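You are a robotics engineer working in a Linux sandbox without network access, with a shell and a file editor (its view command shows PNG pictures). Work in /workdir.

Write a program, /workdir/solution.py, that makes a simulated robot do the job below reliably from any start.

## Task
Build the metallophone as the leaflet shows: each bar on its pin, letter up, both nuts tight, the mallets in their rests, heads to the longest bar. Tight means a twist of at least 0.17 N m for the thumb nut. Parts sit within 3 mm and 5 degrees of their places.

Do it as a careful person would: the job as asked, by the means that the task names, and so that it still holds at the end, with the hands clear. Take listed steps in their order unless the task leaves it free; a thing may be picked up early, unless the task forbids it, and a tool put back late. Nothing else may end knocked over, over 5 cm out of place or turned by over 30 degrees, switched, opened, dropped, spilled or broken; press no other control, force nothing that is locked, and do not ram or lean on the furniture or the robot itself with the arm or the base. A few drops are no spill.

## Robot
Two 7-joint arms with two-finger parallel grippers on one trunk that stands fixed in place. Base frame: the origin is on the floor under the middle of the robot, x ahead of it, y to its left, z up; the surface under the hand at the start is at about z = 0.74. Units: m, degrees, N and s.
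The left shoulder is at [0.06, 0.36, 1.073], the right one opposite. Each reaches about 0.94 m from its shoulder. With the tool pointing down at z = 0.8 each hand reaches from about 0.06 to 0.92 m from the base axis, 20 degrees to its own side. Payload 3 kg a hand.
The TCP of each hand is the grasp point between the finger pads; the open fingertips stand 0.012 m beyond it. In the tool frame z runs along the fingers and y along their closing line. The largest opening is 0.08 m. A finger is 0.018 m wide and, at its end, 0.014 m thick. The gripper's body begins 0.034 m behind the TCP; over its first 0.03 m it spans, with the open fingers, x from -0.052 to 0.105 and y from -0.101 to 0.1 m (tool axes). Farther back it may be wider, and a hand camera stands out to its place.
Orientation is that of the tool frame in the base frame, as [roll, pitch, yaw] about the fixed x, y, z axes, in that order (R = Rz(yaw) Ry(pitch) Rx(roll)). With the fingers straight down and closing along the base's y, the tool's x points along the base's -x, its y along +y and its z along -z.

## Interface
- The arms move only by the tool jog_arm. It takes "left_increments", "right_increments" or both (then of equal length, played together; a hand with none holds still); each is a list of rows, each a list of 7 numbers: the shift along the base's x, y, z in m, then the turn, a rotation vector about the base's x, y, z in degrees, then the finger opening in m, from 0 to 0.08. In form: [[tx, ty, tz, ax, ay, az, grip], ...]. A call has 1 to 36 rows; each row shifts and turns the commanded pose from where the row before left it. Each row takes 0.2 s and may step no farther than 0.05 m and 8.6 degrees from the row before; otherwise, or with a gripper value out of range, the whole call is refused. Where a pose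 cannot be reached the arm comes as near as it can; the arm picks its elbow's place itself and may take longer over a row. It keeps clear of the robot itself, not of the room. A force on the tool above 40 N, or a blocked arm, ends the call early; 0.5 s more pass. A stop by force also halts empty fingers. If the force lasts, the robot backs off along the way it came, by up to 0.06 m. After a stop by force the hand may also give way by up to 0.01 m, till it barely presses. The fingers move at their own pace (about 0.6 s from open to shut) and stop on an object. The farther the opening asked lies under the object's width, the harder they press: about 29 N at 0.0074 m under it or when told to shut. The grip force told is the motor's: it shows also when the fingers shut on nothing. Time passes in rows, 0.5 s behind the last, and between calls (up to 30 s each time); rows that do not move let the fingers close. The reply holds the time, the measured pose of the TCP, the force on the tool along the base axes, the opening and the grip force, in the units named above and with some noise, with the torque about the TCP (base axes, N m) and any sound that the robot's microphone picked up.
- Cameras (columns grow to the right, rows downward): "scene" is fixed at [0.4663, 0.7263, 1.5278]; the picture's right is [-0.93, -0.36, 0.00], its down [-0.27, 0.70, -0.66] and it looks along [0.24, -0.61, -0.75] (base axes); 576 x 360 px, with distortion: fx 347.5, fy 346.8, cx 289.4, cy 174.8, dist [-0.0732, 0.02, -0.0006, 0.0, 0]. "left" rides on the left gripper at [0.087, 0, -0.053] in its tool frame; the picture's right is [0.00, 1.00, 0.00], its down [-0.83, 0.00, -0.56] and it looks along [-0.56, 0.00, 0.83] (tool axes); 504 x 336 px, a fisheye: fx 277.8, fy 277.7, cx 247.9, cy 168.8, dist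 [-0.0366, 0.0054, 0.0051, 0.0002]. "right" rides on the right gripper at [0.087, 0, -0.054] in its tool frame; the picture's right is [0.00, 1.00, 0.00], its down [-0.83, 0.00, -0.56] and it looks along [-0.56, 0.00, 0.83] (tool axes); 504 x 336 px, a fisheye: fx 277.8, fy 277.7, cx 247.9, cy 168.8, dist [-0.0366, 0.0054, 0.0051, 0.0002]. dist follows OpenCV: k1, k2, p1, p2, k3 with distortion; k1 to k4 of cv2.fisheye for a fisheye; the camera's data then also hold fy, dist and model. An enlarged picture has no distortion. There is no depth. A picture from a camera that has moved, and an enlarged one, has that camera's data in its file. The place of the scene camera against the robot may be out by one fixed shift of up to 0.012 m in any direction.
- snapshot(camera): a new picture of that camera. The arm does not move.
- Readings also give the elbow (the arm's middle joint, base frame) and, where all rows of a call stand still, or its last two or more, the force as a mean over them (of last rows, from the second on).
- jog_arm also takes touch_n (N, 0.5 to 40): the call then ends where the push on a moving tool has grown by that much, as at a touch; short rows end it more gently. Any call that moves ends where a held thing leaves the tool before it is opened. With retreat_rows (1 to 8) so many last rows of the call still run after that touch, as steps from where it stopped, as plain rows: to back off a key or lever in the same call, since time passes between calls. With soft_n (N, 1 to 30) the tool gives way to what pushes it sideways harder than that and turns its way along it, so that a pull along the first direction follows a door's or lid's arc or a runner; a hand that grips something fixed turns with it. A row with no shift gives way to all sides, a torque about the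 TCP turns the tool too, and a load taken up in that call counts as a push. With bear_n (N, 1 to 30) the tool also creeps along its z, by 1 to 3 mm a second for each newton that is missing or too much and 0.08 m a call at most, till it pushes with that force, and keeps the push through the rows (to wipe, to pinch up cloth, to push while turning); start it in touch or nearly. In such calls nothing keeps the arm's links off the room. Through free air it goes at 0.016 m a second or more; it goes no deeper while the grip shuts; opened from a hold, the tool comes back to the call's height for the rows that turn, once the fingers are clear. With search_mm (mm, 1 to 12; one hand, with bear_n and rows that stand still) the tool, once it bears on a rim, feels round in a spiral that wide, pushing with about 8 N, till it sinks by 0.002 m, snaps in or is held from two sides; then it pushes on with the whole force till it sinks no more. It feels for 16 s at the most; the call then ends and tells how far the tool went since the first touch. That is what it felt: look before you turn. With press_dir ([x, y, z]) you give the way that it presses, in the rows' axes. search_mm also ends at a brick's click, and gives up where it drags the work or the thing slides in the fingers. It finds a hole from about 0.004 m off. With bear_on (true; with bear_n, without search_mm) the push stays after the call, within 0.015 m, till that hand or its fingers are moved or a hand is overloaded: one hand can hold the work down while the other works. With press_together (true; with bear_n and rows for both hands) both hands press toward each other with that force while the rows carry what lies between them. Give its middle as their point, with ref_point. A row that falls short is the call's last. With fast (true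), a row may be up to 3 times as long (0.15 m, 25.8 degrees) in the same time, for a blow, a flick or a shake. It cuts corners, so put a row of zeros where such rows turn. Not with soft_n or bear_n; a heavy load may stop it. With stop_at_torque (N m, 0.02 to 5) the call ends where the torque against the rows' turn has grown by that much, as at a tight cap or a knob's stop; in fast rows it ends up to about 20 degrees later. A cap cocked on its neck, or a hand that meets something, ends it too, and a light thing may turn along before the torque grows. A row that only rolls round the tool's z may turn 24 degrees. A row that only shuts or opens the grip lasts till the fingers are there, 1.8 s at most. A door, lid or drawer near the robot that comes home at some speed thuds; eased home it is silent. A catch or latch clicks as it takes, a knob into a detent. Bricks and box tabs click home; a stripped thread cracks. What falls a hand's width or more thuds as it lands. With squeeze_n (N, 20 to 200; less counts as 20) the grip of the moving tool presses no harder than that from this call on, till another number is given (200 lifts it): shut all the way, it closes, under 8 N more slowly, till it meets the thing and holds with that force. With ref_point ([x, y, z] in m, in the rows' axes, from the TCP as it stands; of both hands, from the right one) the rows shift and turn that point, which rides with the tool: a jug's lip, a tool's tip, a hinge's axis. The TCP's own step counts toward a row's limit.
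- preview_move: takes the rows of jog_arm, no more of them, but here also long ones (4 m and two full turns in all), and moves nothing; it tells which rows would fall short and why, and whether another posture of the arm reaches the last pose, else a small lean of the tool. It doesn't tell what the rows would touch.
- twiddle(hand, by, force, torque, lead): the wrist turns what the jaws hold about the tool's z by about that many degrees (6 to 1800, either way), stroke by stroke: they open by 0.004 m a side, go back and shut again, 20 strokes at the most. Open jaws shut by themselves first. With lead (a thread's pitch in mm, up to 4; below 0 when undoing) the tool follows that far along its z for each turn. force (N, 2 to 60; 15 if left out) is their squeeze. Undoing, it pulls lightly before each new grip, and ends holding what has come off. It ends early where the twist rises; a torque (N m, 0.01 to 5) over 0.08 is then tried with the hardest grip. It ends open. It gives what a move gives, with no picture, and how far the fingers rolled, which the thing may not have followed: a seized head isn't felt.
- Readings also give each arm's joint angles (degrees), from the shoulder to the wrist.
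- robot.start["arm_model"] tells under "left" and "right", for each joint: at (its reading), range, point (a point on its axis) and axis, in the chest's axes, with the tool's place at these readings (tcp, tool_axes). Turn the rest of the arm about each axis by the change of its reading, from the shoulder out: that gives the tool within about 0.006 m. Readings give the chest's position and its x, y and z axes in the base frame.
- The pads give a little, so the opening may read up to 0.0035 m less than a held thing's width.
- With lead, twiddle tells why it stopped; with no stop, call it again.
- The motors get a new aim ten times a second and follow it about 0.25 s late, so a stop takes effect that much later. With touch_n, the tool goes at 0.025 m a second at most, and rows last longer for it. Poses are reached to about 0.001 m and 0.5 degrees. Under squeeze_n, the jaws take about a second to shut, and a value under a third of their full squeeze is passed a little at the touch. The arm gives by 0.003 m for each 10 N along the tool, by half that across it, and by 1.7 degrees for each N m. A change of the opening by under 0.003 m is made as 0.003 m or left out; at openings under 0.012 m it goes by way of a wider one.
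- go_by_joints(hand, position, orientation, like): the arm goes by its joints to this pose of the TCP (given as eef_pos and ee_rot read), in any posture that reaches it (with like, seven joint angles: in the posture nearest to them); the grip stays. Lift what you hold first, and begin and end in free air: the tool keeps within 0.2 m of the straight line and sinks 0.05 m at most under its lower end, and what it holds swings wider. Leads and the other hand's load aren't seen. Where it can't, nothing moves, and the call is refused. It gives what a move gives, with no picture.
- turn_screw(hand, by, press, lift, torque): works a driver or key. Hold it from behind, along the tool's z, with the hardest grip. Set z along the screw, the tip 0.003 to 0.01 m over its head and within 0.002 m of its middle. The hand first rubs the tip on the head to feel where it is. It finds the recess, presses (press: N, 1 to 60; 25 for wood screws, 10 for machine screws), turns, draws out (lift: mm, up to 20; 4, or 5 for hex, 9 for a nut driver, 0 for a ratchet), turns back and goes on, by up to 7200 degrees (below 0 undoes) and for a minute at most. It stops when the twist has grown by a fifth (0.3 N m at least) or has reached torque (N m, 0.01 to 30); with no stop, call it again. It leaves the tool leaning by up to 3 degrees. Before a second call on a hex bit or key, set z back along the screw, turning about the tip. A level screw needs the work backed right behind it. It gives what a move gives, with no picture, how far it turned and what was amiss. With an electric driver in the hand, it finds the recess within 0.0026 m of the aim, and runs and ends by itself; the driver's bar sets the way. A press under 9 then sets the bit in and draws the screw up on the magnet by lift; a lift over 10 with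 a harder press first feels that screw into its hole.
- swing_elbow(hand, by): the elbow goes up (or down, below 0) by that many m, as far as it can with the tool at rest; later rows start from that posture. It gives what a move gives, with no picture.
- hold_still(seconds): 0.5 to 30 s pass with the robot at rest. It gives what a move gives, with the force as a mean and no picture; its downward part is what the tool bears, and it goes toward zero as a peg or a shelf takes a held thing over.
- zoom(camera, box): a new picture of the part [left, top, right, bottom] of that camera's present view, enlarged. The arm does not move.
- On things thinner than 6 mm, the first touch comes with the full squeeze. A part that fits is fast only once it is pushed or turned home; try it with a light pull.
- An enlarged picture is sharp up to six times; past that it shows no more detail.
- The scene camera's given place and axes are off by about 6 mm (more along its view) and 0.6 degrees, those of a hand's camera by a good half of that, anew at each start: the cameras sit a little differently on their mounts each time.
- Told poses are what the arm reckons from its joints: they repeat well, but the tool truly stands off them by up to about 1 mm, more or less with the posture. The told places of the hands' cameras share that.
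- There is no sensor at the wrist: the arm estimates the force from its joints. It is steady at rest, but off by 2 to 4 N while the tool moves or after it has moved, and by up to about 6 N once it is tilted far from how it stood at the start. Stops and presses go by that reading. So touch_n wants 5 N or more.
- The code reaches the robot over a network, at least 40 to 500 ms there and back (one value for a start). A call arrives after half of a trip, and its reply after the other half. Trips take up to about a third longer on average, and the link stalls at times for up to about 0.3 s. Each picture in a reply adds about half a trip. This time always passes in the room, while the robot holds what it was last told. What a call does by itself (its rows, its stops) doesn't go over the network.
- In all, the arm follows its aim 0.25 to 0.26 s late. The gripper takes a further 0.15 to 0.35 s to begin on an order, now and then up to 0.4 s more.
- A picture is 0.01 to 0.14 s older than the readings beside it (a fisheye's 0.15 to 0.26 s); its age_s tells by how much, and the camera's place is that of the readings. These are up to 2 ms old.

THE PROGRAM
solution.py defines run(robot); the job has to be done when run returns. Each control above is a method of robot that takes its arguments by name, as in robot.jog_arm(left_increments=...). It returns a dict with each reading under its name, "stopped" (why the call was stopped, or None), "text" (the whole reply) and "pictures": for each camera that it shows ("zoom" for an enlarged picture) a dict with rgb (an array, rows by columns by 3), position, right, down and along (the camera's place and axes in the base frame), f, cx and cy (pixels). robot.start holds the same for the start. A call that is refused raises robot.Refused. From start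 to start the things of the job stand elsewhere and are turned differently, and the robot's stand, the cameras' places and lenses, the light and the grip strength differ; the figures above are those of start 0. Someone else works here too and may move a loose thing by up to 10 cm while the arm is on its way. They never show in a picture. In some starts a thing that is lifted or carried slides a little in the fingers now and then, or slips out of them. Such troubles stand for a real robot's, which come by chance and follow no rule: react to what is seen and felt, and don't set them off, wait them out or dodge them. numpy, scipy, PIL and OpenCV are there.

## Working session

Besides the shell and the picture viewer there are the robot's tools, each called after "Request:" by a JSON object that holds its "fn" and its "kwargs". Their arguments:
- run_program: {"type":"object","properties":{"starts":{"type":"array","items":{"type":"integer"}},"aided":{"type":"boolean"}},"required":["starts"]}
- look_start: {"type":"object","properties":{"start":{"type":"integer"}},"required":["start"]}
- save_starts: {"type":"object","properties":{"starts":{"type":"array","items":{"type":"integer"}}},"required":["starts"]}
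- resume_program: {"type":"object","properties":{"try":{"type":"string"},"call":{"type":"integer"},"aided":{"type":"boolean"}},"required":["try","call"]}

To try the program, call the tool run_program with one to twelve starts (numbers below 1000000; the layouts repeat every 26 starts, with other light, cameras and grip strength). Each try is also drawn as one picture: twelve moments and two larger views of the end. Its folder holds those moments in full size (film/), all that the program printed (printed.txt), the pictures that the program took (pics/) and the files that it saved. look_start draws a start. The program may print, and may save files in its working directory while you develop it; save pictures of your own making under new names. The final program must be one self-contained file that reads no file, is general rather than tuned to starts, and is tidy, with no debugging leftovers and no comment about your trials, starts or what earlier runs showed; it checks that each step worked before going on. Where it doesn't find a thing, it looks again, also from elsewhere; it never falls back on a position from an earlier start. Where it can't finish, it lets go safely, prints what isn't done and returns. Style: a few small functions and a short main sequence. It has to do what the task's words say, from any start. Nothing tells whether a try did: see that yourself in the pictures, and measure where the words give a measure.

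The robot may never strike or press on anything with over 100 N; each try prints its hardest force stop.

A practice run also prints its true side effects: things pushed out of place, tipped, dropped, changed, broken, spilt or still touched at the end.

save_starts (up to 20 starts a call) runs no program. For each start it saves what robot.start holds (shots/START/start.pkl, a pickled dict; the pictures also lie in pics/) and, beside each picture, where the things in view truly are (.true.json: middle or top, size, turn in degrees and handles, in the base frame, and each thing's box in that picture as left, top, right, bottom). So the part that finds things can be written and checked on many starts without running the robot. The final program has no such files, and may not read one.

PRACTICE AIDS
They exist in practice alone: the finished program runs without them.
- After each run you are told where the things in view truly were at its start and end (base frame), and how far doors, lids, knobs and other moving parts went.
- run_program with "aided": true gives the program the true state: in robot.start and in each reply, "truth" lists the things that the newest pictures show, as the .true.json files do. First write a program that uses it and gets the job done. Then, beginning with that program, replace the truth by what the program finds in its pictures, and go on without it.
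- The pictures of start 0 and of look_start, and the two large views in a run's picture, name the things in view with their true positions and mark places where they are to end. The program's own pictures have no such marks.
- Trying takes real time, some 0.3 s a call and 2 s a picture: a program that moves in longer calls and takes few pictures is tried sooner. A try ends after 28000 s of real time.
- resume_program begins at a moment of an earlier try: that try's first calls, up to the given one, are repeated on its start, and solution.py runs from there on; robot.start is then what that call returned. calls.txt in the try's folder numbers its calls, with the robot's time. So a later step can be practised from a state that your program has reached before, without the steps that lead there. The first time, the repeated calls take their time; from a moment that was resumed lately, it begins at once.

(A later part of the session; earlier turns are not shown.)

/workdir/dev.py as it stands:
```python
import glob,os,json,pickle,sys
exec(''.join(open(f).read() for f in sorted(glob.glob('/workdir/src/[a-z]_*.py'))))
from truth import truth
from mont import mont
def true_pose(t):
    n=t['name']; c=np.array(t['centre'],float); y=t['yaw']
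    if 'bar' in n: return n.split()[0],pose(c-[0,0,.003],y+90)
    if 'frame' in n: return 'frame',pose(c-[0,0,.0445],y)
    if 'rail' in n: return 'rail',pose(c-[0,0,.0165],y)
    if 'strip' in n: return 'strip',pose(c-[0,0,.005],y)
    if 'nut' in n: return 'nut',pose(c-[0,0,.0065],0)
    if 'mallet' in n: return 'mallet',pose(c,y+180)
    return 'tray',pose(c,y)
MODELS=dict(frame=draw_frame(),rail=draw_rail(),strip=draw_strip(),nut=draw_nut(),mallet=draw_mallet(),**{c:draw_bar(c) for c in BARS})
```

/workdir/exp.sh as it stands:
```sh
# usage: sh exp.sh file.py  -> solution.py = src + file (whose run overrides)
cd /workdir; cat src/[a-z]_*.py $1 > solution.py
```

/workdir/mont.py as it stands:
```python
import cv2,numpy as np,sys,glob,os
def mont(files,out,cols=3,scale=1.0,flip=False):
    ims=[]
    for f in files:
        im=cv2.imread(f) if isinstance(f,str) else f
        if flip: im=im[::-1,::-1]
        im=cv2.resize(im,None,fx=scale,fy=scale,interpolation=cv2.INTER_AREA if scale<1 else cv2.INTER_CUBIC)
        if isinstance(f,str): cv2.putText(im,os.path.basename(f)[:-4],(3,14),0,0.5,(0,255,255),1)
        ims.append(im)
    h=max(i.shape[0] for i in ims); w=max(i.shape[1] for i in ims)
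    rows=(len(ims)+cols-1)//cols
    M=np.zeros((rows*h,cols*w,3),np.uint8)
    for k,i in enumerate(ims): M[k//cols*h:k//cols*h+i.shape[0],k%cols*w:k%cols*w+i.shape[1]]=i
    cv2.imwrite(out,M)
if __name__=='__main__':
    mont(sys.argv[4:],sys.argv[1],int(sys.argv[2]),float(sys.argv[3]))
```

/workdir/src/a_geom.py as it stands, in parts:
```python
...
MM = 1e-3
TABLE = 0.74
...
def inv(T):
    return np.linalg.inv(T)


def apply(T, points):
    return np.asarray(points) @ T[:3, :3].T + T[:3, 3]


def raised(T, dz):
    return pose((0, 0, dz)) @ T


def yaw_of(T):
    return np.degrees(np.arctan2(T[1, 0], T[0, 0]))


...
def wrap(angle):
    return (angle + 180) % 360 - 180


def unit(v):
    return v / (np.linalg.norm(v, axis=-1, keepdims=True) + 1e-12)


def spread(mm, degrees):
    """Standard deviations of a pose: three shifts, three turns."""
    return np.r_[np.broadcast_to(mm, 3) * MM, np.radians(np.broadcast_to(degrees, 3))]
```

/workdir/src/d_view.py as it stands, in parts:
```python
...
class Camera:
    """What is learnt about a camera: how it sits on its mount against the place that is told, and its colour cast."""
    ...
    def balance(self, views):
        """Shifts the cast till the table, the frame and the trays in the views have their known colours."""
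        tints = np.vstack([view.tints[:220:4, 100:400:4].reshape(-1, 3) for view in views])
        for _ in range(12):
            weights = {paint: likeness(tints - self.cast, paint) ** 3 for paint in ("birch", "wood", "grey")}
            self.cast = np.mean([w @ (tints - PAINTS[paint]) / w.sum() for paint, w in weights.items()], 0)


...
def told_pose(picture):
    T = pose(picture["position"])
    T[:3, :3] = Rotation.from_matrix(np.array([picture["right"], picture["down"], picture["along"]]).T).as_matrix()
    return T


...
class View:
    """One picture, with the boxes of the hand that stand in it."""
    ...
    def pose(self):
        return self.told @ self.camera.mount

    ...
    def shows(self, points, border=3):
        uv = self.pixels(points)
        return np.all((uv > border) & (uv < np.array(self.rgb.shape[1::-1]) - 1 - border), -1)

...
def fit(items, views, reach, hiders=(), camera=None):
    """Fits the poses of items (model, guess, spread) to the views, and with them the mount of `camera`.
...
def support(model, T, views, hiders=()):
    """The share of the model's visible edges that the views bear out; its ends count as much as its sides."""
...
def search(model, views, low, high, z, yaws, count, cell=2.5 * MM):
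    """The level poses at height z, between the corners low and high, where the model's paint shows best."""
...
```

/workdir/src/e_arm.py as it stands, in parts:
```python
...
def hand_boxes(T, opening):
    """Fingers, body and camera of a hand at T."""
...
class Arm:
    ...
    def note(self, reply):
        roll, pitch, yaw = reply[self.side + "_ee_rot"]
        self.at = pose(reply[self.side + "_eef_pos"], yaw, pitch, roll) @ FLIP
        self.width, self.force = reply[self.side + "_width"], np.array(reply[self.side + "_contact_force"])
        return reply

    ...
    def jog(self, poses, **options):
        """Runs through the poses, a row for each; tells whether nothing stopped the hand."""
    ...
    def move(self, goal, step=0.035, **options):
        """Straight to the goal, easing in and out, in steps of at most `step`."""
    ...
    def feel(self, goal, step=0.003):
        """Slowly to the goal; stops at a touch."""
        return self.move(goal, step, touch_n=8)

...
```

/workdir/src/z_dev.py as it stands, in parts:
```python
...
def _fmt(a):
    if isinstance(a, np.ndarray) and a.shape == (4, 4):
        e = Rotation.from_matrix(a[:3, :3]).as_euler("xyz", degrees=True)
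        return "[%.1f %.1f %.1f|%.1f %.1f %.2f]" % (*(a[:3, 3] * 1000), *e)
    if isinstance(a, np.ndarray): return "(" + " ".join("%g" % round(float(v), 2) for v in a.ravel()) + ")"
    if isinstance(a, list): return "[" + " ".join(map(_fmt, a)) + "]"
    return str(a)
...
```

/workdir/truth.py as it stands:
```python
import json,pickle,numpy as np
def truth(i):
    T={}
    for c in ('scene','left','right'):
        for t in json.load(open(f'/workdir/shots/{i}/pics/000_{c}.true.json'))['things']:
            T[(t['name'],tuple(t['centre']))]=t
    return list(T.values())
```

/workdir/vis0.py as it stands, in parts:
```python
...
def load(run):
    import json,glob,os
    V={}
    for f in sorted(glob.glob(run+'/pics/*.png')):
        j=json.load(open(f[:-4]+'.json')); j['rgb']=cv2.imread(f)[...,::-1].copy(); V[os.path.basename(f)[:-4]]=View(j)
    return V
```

View /workdir/tmp/m.png

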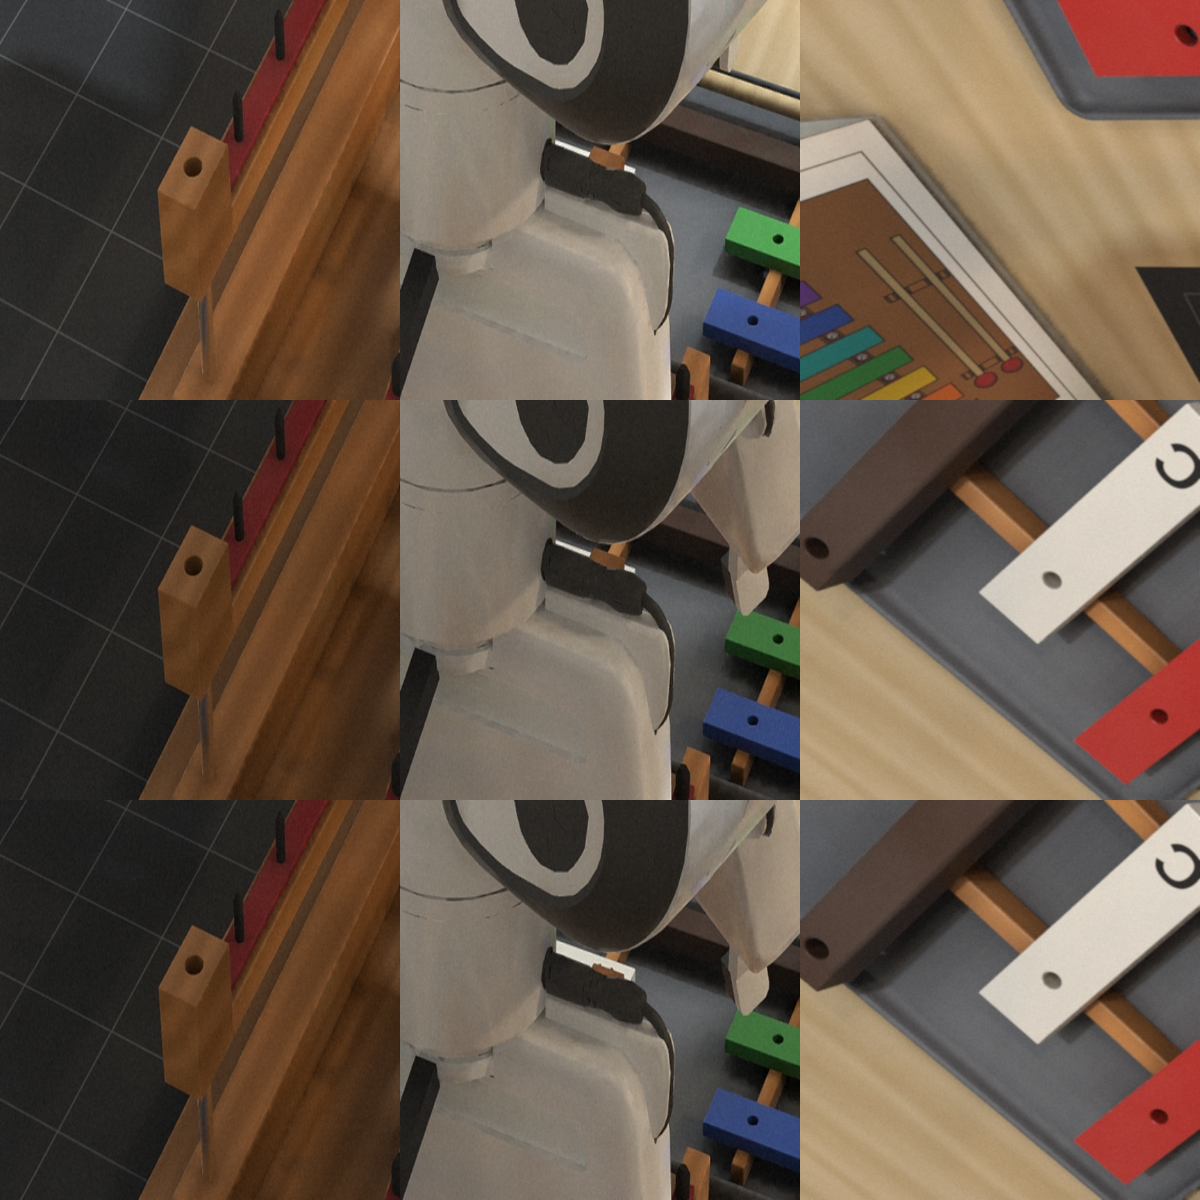

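```bash
cd /workdir && cat > tmp/e1.py <<'EOF'

def run(robot):
    import pickle, types
    s0 = pickle.load(open("/workdir/shots/19/start.pkl", "rb"))
    fake = dict(s0); fake.update({k: v for k, v in robot.start.items() if k != "pictures"})
    L = Arm(types.SimpleNamespace(start=fake), "left")
    L.robot = robot
    L.opening = 0
    def tr(tag):
        t = robot.snapshot(camera="scene")["truth"]
        print(tag, (L.at[:3, 3] * 1000).round(1), L.force, [(a["centre"], a["tilt"], a["foot_top_z"]) if "rail" in a["name"] else (a["centre"][:2], a["yaw"]) for a in t if "rail" == a["name"][-4:] or "frame" in a["name"]])
    top = L.aim
    tr("start")
    def stir(c, z0, z1, r, n=32, per=8):
        return [pose((r * np.sin(np.pi * min(1, (i + 1) / 8, (n - 1 - i) / 8) / 2) * np.cos(2 * np.pi * i / per), r * np.sin(np.pi * min(1, (i + 1) / 8, (n - 1 - i) / 8) / 2) * np.sin(2 * np.pi * i / per), z0 + (z1 - z0) * (i + 1) / n)) @ c for i in range(n)]
    for dx, dy in ((0, 0), (-1, -1), (-2, -1), (-1, -2.5), (0.5, -2), (-2.5, -2.5), (1, 1)):
        c = pose((dx * MM, dy * MM, 0)) @ top
        L.move(raised(c, 0.006)); L.move(c)
        L.move(raised(c, -0.0145), 0.002)
        tr(f"{dx} {dy} engaged")
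        L.jog(stir(c, -0.0145, -0.021, 0.002))
        tr("   stirred")
        L.move(raised(c, -0.027), 0.002)
        tr("   lower")
        L.move(raised(c, 0.0), 0.004)
EOF
sh exp.sh tmp/e1.py
```

```text
(no output)
```

Request:
{"fn": "resume_program", "kwargs": {"try": "013_start19", "call": 97, "aided": true}}

```text
start 19: the program ran to its end; ended at 293 s after 64 calls; force stops 0; side effects: mp rail is still touched; picture: runs/015_start19/film.png
truly, at the start (base frame, m): metallophone frame middle [0.736, 0.079, 0.784], turned -84.0 degrees; pin rail middle [0.765, 0.438, 0.77], turned 0.0 degrees; keeper strip middle [0.754, -0.287, 0.759], turned 1.0 degrees; red tone bar middle [0.845, -0.174, 0.757], turned -89.0 degrees; orange tone bar middle [0.673, 0.385, 0.757], turned -90.0 degrees; yellow tone bar middle [0.858, 0.327, 0.757], turned -90.0 degrees; green tone bar middle [0.66, -0.235, 0.757], turned -89.0 degrees; teal tone bar middle [0.858, 0.385, 0.757], turned -90.0 degrees; blue tone bar middle [0.659, -0.177, 0.757], turned -89.0 degrees; purple tone bar middle [0.673, 0.327, 0.757], turned -90.0 degrees; white tone bar middle [0.845, -0.232, 0.757], turned -89.0 degrees; mallet middle [0.765, 0.483, 0.758], turned 180.0 degrees; mallet middle [0.754, -0.332, 0.758], turned -179.0 degrees; thumb nut middle [0.608, 0.481, 0.751], turned 180.0 degrees; thumb nut middle [0.597, -0.332, 0.751], turned -179.0 degrees; pin rail tray middle [0.765, 0.403, 0.749], turned -90.0 degrees
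truly, at the end (base frame, m): metallophone frame middle [0.68, 0.074, 0.784], turned -90.0 degrees; pin rail middle [0.755, 0.077, 0.859], turned -90.0 degrees; keeper strip middle [0.754, -0.287, 0.759], turned 1.0 degrees; red tone bar middle [0.845, -0.174, 0.757], turned -89.0 degrees; orange tone bar middle [0.673, 0.385, 0.757], turned -90.0 degrees; yellow tone bar middle [0.858, 0.327, 0.757], turned -90.0 degrees; green tone bar middle [0.66, -0.235, 0.757], turned -89.0 degrees; teal tone bar middle [0.858, 0.385, 0.757], turned -90.0 degrees; blue tone bar middle [0.659, -0.177, 0.757], turned -89.0 degrees; purple tone bar middle [0.673, 0.327, 0.757], turned -90.0 degrees; white tone bar middle [0.845, -0.232, 0.757], turned -89.0 degrees; mallet middle [0.765, 0.483, 0.758], turned 180.0 degrees; mallet middle [0.754, -0.332, 0.758], turned -179.0 degrees; thumb nut middle [0.608, 0.481, 0.751], turned 180.0 degrees; thumb nut middle [0.597, -0.332, 0.751], turned -179.0 degrees; metallophone leaflet middle [1.098, 0.078, 0.873], turned -85.0 degrees
0), ([0.754, 0.076, 0.851], 1, [0.832, 0.871])]
0 0 engaged [754.1  75.5 836.5] [-0.6 -1.5  1.3] [([0.681, 0.075], -90.0), ([0.754, 0.076, 0.836], 1, [0.817, 0.856])]
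   stirred [754.2  75.  830.5] [ 0.2 -0.6 -0.6] [([0.681, 0.075], -90.0), ([0.754, 0.075, 0.831], 1, [0.811, 0.85])]
   lower [753.4  75.6 823.8] [ 0.2  0.4 -0.4] [([0.681, 0.075], -90.0), ([0.753, 0.076, 0.824], 1, [0.805, 0.843])]
-1 -1 engaged [753.   74.6 837.3] [ 2.8 -1.1  0.3] [([0.681, 0.075], -90.0), ([0.753, 0.075, 0.837], 1, [0.818, 0.857])]
   stirred [753.   74.2 830.6] [0.9 2.3 1.6] [([0.681, 0.075], -90.0), ([0.753, 0.075, 0.831], 1, [0.812, 0.849])]
   lower [752.7  74.1 825.1] [1.1 1.  1. ] [([0.681, 0.075], -90.0), ([0.753, 0.075, 0.825], 1, [0.806, 0.844])]
-2 -1 engaged [752.3  74.1 837.4] [3.3 2.5 0.6] [([0.681, 0.075], -90.0), ([0.752, 0.075, 0.837], 1, [0.819, 0.856])]
   stirred [751.7  74.2 831.8] [2.9 0.5 0. ] [([0.68, 0.075], -90.0), ([0.751, 0.075, 0.832], 0, [0.814, 0.849])]
   lower [751.7  74.7 825.3] [2.2 0.5 0.7] [([0.68, 0.075], -90.0), ([0.752, 0.075, 0.825], 0, [0.808, 0.843])]
-1 -2.5 engaged [752.9  73.6 838.2] [ 0.5 -0.1  1.5] [([0.68, 0.075], -90.0), ([0.753, 0.074, 0.838], 0, [0.821, 0.856])]
   stirred [752.5  72.8 832.2] [ 0.1 -1.2 -1.1] [([0.681, 0.074], -90.0), ([0.752, 0.073, 0.832], 0, [0.815, 0.849])]
   lower [752.4  72.9 825.6] [ 0.3 -1.4 -0.2] [([0.681, 0.074], -90.0), ([0.752, 0.074, 0.826], 0, [0.809, 0.843])]
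0.5 -2 engaged [753.8  73.8 838.6] [ 0.2 -0.4  0.7] [([0.681, 0.074], -90.0), ([0.754, 0.075, 0.839], 0, [0.822, 0.856])]
   stirred [754.6  73.2 832.9] [-0.2 -0.7 -0.5] [([0.682, 0.074], -90.0), ([0.754, 0.074, 0.833], 0, [0.816, 0.85])]
   lower [754.3  72.9 827.3] [ 0.9 -0.4  1.1] [([0.682, 0.074], -90.0), ([0.754, 0.073, 0.827], 2, [0.804, 0.85])]
-2.5 -2.5 engaged [751.9  72.9 839.7] [0.5 1.4 2.2] [([0.682, 0.074], -90.0), ([0.752, 0.074, 0.84], 2, [0.817, 0.863])]
   stirred [751.3  72.7 832.9] [0.7 1.6 0.5] [([0.68, 0.074], -90.0), ([0.751, 0.074, 0.833], 1, [0.814, 0.852])]
   lower [751.2  72.7 826.5] [0.5 1.5 1.2] [([0.68, 0.074], -90.0), ([0.751, 0.074, 0.827], 1, [0.808, 0.846])]
1 1 engaged [754.8  76.5 845.3] [-1.4  1.7 10.5] [([0.68, 0.074], -90.0), ([0.755, 0.077, 0.845], 0, [0.829, 0.862])]
   stirred [757.2  75.6 844.9] [ 1.5  0.  17.5] [([0.68, 0.074], -90.0), ([0.757, 0.076, 0.845], 1, [0.829, 0.862])]
   lower [757.2  75.4 841. ] [-1.3  0.9 22.1] [([0.68, 0.074], -90.0), ([0.757, 0.076, 0.845], 1, [0.829, 0.862])]
```

```bash
cd /workdir && cat > tmp/e1.py <<'EOF'

def run(robot):
    import pickle, types
    s0 = pickle.load(open("/workdir/shots/19/start.pkl", "rb"))
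    fake = dict(s0); fake.update({k: v for k, v in robot.start.items() if k != "pictures"})
    L = Arm(types.SimpleNamespace(start=fake), "left")
    L.robot = robot
    L.opening = 0
    c = raised(L.aim, 0.04)
    def d(): return ((L.at - L.aim)[:3, 3] * 1000).round(1)
    def stir(c, z0, z1, r, n=32, per=8):
        return [pose((r * np.sin(np.pi * min(1, (i + 1) / 8, (n - 1 - i) / 8) / 2) * np.cos(2 * np.pi * i / per), r * np.sin(np.pi * min(1, (i + 1) / 8, (n - 1 - i) / 8) / 2) * np.sin(2 * np.pi * i / per), z0 + (z1 - z0) * (i + 1) / n)) @ c for i in range(n)]
    out = []
    for k in range(5):
        L.move(raised(c, 0.0)); L.move(raised(c, -0.0145), 0.002); out.append(d())
    print("moves", *out); out = []
    for k in range(5):
        L.move(raised(c, 0.0)); L.jog(stir(c, 0, -0.0065, 0.002)); out.append(d())
    print("stirs", *out); out = []
    for k in range(5):
        L.move(raised(c, 0.006)); L.move(c); out.append(d())
    print("short", *out); out = []
    for k in range(5):
        L.move(raised(c, 0.006)); L.feel(c); out.append(d())
    print("feel", *out); out = []
    for k in range(3):
        L.move(pose((-0.1, 0.2, 0.02)) @ c @ pose(yaw=60)); L.move(c); out.append(d())
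    print("far", *out)
    r = robot.jog_arm(left_increments=[[0.00004, 0, 0, 0, 0, 0, 0]] * 36); print(L.at[:3, 3], r["left_eef_pos"])
    r = robot.jog_arm(left_increments=[[0.00004, 0, 0, 0, 0, 0, 0]] * 36); print(r["left_eef_pos"])
    r = robot.jog_arm(left_increments=[[0.00004, 0, 0, 0, 0, 0, 0]] * 36); print(r["left_eef_pos"])
    print(r["text"][:300], [k for k in r])
EOF
sh exp.sh tmp/e1.py
```

```text
(no output)
```

Request:
{"fn": "resume_program", "kwargs": {"try": "013_start19", "call": 97}}

```text
start 19: the program ran to its end; ended at 299 s after 49 calls; force stops 0; side effects: mp rail on the floor; picture: runs/016_start19/film.png
truly, at the start (base frame, m): metallophone frame middle [0.736, 0.079, 0.784], turned -84.0 degrees; pin rail middle [0.765, 0.438, 0.77], turned 0.0 degrees; keeper strip middle [0.754, -0.287, 0.759], turned 1.0 degrees; red tone bar middle [0.845, -0.174, 0.757], turned -89.0 degrees; orange tone bar middle [0.673, 0.385, 0.757], turned -90.0 degrees; yellow tone bar middle [0.858, 0.327, 0.757], turned -90.0 degrees; green tone bar middle [0.66, -0.235, 0.757], turned -89.0 degrees; teal tone bar middle [0.858, 0.385, 0.757], turned -90.0 degrees; blue tone bar middle [0.659, -0.177, 0.757], turned -89.0 degrees; purple tone bar middle [0.673, 0.327, 0.757], turned -90.0 degrees; white tone bar middle [0.845, -0.232, 0.757], turned -89.0 degrees; mallet middle [0.765, 0.483, 0.758], turned 180.0 degrees; mallet middle [0.754, -0.332, 0.758], turned -179.0 degrees; thumb nut middle [0.608, 0.481, 0.751], turned 180.0 degrees; thumb nut middle [0.597, -0.332, 0.751], turned -179.0 degrees; pin rail tray middle [0.765, 0.403, 0.749], turned -90.0 degrees
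truly, at the end (base frame, m): metallophone frame middle [0.681, 0.075, 0.784], turned -90.0 degrees; pin rail middle [0.038, 0.535, 0.009], turned 141.0 degrees; keeper strip middle [0.754, -0.287, 0.759], turned 1.0 degrees; red tone bar middle [0.845, -0.174, 0.757], turned -89.0 degrees; orange tone bar middle [0.673, 0.385, 0.757], turned -90.0 degrees; yellow tone bar middle [0.858, 0.327, 0.757], turned -90.0 degrees; green tone bar middle [0.66, -0.235, 0.757], turned -89.0 degrees; teal tone bar middle [0.858, 0.385, 0.757], turned -90.0 degrees; blue tone bar middle [0.659, -0.177, 0.757], turned -89.0 degrees; purple tone bar middle [0.668, 0.327, 0.757], turned -90.0 degrees; white tone bar middle [0.845, -0.232, 0.757], turned -89.0 degrees; mallet middle [0.765, 0.483, 0.758], turned 180.0 degrees; mallet middle [0.754, -0.332, 0.758], turned -179.0 degrees; thumb nut middle [0.608, 0.481, 0.751], turned 180.0 degrees; thumb nut middle [0.597, -0.332, 0.751], turned -179.0 degrees; metallophone leaflet middle [1.098, 0.078, 0.873], turned -85.0 degrees
moves [-0.1 -0.6 -0.3] [ 0.6 -0.6  0.2] [ 0.4 -0.4  0. ] [ 0.3 -0.5  0.4] [ 0.4 -0.6  0.3]
stirs [ 0.3 -0.1  0.5] [ 0.1 -0.3  0.7] [ 0.2 -0.4  0.7] [0.1 0.  0.7] [-0.3 -0.5  0.9]
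short [-0.3 -0.6  0.9] [ 0.7 -0.1  1. ] [ 0.3 -0.3  1. ] [ 0.3 -0.4  0.8] [ 0.2 -0.5  0.8]
feel [ 0.4 -0.7  0.8] [0.  0.3 0.6] [-0.1 -0.5  0.7] [-0.1 -0.4  0.3] [ 0.2 -0.4  0.9]
far [-0.5  0.2  0.4] [-0.1 -0.2 -0.1] [ 0.   0.2 -0.3]
[0.7537 0.076  0.8908] [0.7534, 0.076, 0.8909]
[0.7534, 0.076, 0.8909]
[0.7534, 0.076, 0.8909]
time_s: 298.8
left_eef_pos: [0.7534, 0.076, 0.8909]
left_ee_rot: [-179.9, -0.7, 90.0]
left_contact_force: [0.6, 0.1, 1.0]
left_mean force: [0.54, 0.09, 0.97]
left_torque: [-0.09, 0.05, 0.03]
left_width: 0.0
left_grip_force: 22.8
left_joint angles: [39.5, 51.1, -25.2, 71.9, 21.3, 62.0, -77.6]
left_el ['stopped', 'text', 'time_s', 'left_eef_pos', 'left_ee_rot', 'left_contact_force', 'left_mean force', 'left_torque', 'left_width', 'left_grip_force', 'left_joint angles', 'left_elbow', 'right_eef_pos', 'right_ee_rot', 'right_contact_force', 'right_mean force', 'right_torque', 'right_width', 'right_grip_force', 'right_joint angles', 'right_elbow', "left joints allow a turn about the tool's z of", 'chest position', 'chest axes', 'pictures']
```

```bash
cd /workdir && ls runs/016_start19/film && tail -14 runs/016_start19/calls.txt && python3 -c "
import cv2
im=cv2.imread('runs/016_start19/film.png'); cv2.imwrite('tmp/m.png',im[200:600])"
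```

```text
00_177s.png
01_187s.png
02_197s.png
03_197s.png
04_213s.png
05_229s.png
06_242s.png
07_255s.png
08_270s.png
09_270s.png
10_291s.png
11_299s.png
133 253.9 s jog_arm
134 254.9 s jog_arm
135 256.4 s jog_arm
136 257.4 s jog_arm
137 258.8 s jog_arm
138 261.6 s jog_arm
139 264.4 s jog_arm
140 267.2 s jog_arm
141 269.9 s jog_arm
142 272.6 s jog_arm
143 275.4 s jog_arm
144 283.2 s jog_arm
145 291.0 s jog_arm
146 298.8 s jog_arm
```

View /workdir/tmp/m.png

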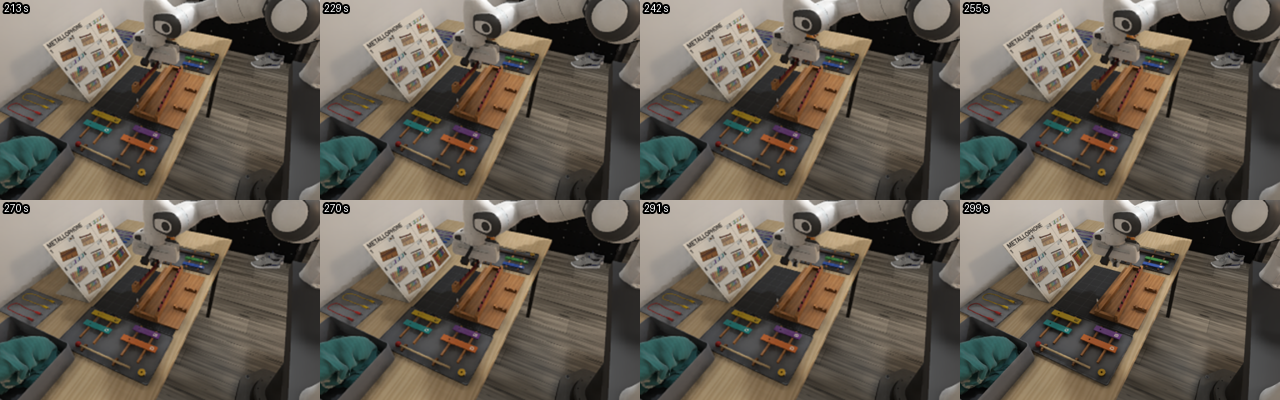

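```bash
cd /workdir && cat > tmp/e1.py <<'EOF'

def run(robot):
    import pickle, types
    s0 = pickle.load(open("/workdir/shots/19/start.pkl", "rb"))
    fake = dict(s0); fake.update({k: v for k, v in robot.start.items() if k != "pictures"})
    L = Arm(types.SimpleNamespace(start=fake), "left")
    L.robot = robot
    L.opening = 0
    def tr(tag):
        r = robot.snapshot(camera="left")
        a = [a for a in r["truth"] if a["name"] == "pin rail"]
        if a: a = a[0]; print(tag, round(r.get("time_s", 0)), (apply(inv(L.at), a["centre"]) * 1000 - (0, 0, 16.5)).round(1), a["tilt"], round((a["foot_top_z"][1] - a["foot_top_z"][0]) * 1000), L.width)
    tr("start")
    L.move(raised(L.aim, 0.02), 0.01); tr("lift")
    L.move(raised(L.aim, 0.10)); tr("up")
    robot.hold_still(seconds=20); tr("wait")
    a = L.aim; b = pose((0.78, 0.1, a[2, 3]), 90)
    for k in range(4):
        L.move(b); tr("there")
        L.move(a); tr("back")
    y0 = yaw_of(L.at)
    L.note(robot.jog_arm(left_increments=[[0, 0, 0, 0, 0, 0.04, 0]] * 36)); y1 = yaw_of(L.at)
    L.note(robot.jog_arm(left_increments=[[0, 0, 0, 0, 0, 0.14, 0]] * 36)); y2 = yaw_of(L.at)
    r = L.note(robot.jog_arm(left_increments=[[0.00014, 0, 0, 0, 0, 0, 0]] * 36))
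    print(wrap(y1 - y0), wrap(y2 - y1), (L.at - a)[:3, 3], r["left joints allow a turn about the tool's z of"], r["left_grip_force"])
EOF
sh exp.sh tmp/e1.py
```

```text
(no output)
```

Request:
{"fn": "resume_program", "kwargs": {"try": "013_start19", "call": 86, "aided": true}}

```text
start 19: the program ran to its end; ended at 245 s after 26 calls; force stops 0; side effects: mp rail is still touched; picture: runs/017_start19/film.png
truly, at the start (base frame, m): metallophone frame middle [0.736, 0.079, 0.784], turned -84.0 degrees; pin rail middle [0.765, 0.438, 0.77], turned 0.0 degrees; keeper strip middle [0.754, -0.287, 0.759], turned 1.0 degrees; red tone bar middle [0.845, -0.174, 0.757], turned -89.0 degrees; orange tone bar middle [0.673, 0.385, 0.757], turned -90.0 degrees; yellow tone bar middle [0.858, 0.327, 0.757], turned -90.0 degrees; green tone bar middle [0.66, -0.235, 0.757], turned -89.0 degrees; teal tone bar middle [0.858, 0.385, 0.757], turned -90.0 degrees; blue tone bar middle [0.659, -0.177, 0.757], turned -89.0 degrees; purple tone bar middle [0.673, 0.327, 0.757], turned -90.0 degrees; white tone bar middle [0.845, -0.232, 0.757], turned -89.0 degrees; mallet middle [0.765, 0.483, 0.758], turned 180.0 degrees; mallet middle [0.754, -0.332, 0.758], turned -179.0 degrees; thumb nut middle [0.608, 0.481, 0.751], turned 180.0 degrees; thumb nut middle [0.597, -0.332, 0.751], turned -179.0 degrees; pin rail tray middle [0.765, 0.403, 0.749], turned -90.0 degrees
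truly, at the end (base frame, m): metallophone frame middle [0.681, 0.075, 0.784], turned -90.0 degrees; pin rail middle [0.768, 0.437, 0.883], turned 6.0 degrees; keeper strip middle [0.754, -0.287, 0.759], turned 1.0 degrees; red tone bar middle [0.845, -0.174, 0.757], turned -89.0 degrees; orange tone bar middle [0.673, 0.385, 0.757], turned -90.0 degrees; yellow tone bar middle [0.858, 0.327, 0.757], turned -90.0 degrees; green tone bar middle [0.66, -0.235, 0.757], turned -89.0 degrees; teal tone bar middle [0.858, 0.385, 0.757], turned -90.0 degrees; blue tone bar middle [0.659, -0.177, 0.757], turned -89.0 degrees; purple tone bar middle [0.673, 0.327, 0.757], turned -90.0 degrees; white tone bar middle [0.845, -0.232, 0.757], turned -89.0 degrees; mallet middle [0.765, 0.483, 0.758], turned 180.0 degrees; mallet middle [0.754, -0.332, 0.758], turned -179.0 degrees; thumb nut middle [0.608, 0.481, 0.751], turned 180.0 degrees; thumb nut middle [0.597, -0.332, 0.751], turned -179.0 degrees; pin rail tray middle [0.765, 0.403, 0.749], turned -90.0 degrees
start 0 [  0.6   0.3 -12.2] 0 33 0.0175
lift 0 [  1.    0.  -12.3] 0 33 0.0175
up 0 [  0.4   0.5 -12.4] 0 33 0.0175
wait 0 [  0.4  -0.5 -12.4] 0 33 0.0175
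there 0 [  0.2   0.2 -16.4] 0 34 0.0175
back 0 [  0.8  -0.3 -16.1] 0 34 0.0175
there 0 [  0.5  -0.5 -16.9] 0 33 0.0175
back 0 [  0.5   0.1 -20.6] 0 35 0.0171
there 0 [  0.9  -0.3 -20.5] 0 35 0.0171
back 0 [  0.1   0.2 -20.3] 0 35 0.0171
there 0 [  1.   -0.2 -20. ] 0 35 0.0171
back 0 [  0.1   0.  -20.2] 0 35 0.0171
1.3999999999999773 4.900000000000006 [ 0.0034 -0.0006  0.    ] [230.0, -150.0] 29.4
```

```bash
cd /workdir && ls runs/013_start19/pics | head -14; cat runs/013_start19/pics/004_left.json 2>/dev/null | head -c 600; echo; cat t_find.py; python3 -c "
from truth import *
for t in truth(19):
    if 'tray' in t['name'] or 'leaf' in t['name']: print(t)"
```

```text
000_left.json
000_left.png
000_right.json
000_right.png
000_scene.json
000_scene.png
005_left.json
005_left.png
007_left.json
007_left.png
010_left.json
010_left.png
015_right.json
015_right.png

from t_search import *
res={}
for run in sorted(glob.glob('runs/01[12]_start*')):
    i=int(run.split('start')[1]); V=views_of(run); T=[true_pose(t) for t in truth(i)]
    for n,m in MODELS.items():
        yaws={'nut':[0],'mallet':np.arange(0,360,2.),'frame':np.arange(0,180,1.5),'rail':np.arange(0,180,1.5),'strip':np.arange(0,180,1.5)}.get(n,np.arange(0,180,4.))
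        z={'frame':.74,'mallet':.757,'nut':.745}.get(n,.752)
        F=search(m,V,(0.52,-0.62),(0.98,0.75),z,yaws,8 if n in('strip','mallet') else 3); good=[];bad=[];flip=[]
        for sc,P in F:
            v=max(V,key=lambda v:unit(v.eye-P[:3,3])[2])
            for f in (0,180) if n in BARS or n=='frame' else (0,):
                Q=fit([(m,P@pose(yaw=f),spread((10,10,5),(1,1,5)))],[v],9)[0]; su=support(m,Q,[v])
                G=min((Q0 for k,Q0 in T if k==n),key=lambda Q0:np.linalg.norm((Q-Q0)[:2,3])); d=np.linalg.norm((Q-G)[:2,3]); dy=abs(wrap(yaw_of(Q)-yaw_of(G)))
                if n in('nut',): dy=0
                if n in('rail','strip'): dy=min(dy,180-dy)
                (good if d<.012 and dy<5 else flip if d<.012 else bad).append((round(su,2),round(float(sc),2)))
        g=lambda L:'%.2f/%.2f'%max(L) if L else '-'
        res.setdefault(n,[]).append(f'{g(good)} b{g(bad)}'+(f' f{max(flip)[0]:.2f}' if flip else ''))
for n in res: print(f'{n:7s}',' | '.join(res[n]))
{'name': 'pin rail tray', 'centre': [0.765, 0.403, 0.749], 'size': [0.215, 0.385, 0.018], 'yaw': -90.0, 'tilt': 0, 'foot_top_z': [0.74, 0.758], 'box': [437, 133, 545, 264]}
```

```bash
cd /workdir && cat >> dev.py <<'EOF'
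def load_pic(path):
    d=json.load(open(path[:-4]+'.json')); d['rgb']=cv2.imread(path)[...,::-1].copy()
    return d
def overview_of(run,first=0):
    cams=dict(left=Camera(),right=Camera()); V=[]
    for f in [f for f in sorted(glob.glob(run+'/pics/*_left.png')+glob.glob(run+'/pics/*_right.png')) if '000_' not in f][first:first+5]:
        p=load_pic(f); side='left' if 'left' in f else 'right'
        hand=told_pose(p)@inv(pose((.087,0,.053))@np.r_[np.c_[np.array([[0,-1,0],[-.83,0,.56],[-.56,0,-.83]]).T,[0,0,0]],[[0,0,0,1]]])
        V.append(View(p,cams[side],hand_boxes(hand,.08)[:5]))
    for c in cams.values(): c.balance([v for v in V if v.camera is c])
    return V
EOF
cat runs/013_start19/pics/005_left.json; cat > t1.py <<'EOF'
from dev import *
import dev
V=overview_of('runs/013_start19')
m=MODELS['mallet']
for sc,P in search(m,V,(0.52,-0.65),(1.0,0.78),TABLE+.016,np.arange(0,360,1.5),8):
    v=max(V,key=lambda v: v.shows(P[:3, 3], 30) + unit(v.eye - P[:3, 3])[2])
    Q=fit([(m,P,spread((10,10,5),(2,2,5)))],[v],9)[0]
    print(round(float(sc),2),dev._fmt(P),dev._fmt(Q),round(support(m,Q,[v]),2))
cv2.imwrite('tmp/m.png',np.hstack([v.lens['rgb'][...,::-1] for v in V[3:]]))
EOF
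python3 t1.py
```

```text
{"position": [0.5429, 0.48, 1.0831], "right": [0.0006, 1.0, -0.0006], "down": [0.8269, -0.0001, 0.5624], "along": [0.5624, -0.0009, -0.8269], "f": 277.8, "cx": 247.9, "cy": 168.8, "fy": 277.7, "dist": [-0.0366, 0.0054, 0.0051, 0.0002], "model": "fisheye", "age_s": 0.213}0.55 [770.0 480.0 756.0|0.0 0.0 0.00] [765.6 479.9 755.4|-0.0 0.0 -0.11] 0.87
0.42 [972.5 442.5 756.0|0.0 0.0 159.00] [968.4 444.3 754.8|0.0 0.1 159.47] 0.26
0.42 [877.5 582.5 756.0|0.0 0.0 -91.50] [874.1 584.4 755.1|-0.0 0.0 -92.01] 0.2
0.41 [912.5 575.0 756.0|0.0 0.0 -111.00] [912.9 574.8 756.1|-0.0 -0.2 -109.77] 0.17
0.41 [837.5 382.5 756.0|0.0 0.0 69.00] [838.3 383.4 752.5|0.0 0.2 70.05] 0.28
0.41 [877.5 375.0 756.0|0.0 0.0 91.50] [875.2 376.6 755.5|0.0 0.2 92.68] 0.25
0.41 [780.0 522.5 756.0|0.0 0.0 -25.50] [778.8 524.4 754.2|0.0 0.9 -25.06] 0.23
0.4 [980.0 485.0 756.0|0.0 0.0 -177.00] [981.3 485.7 756.3|-0.0 -0.2 -175.52] 0.28
```

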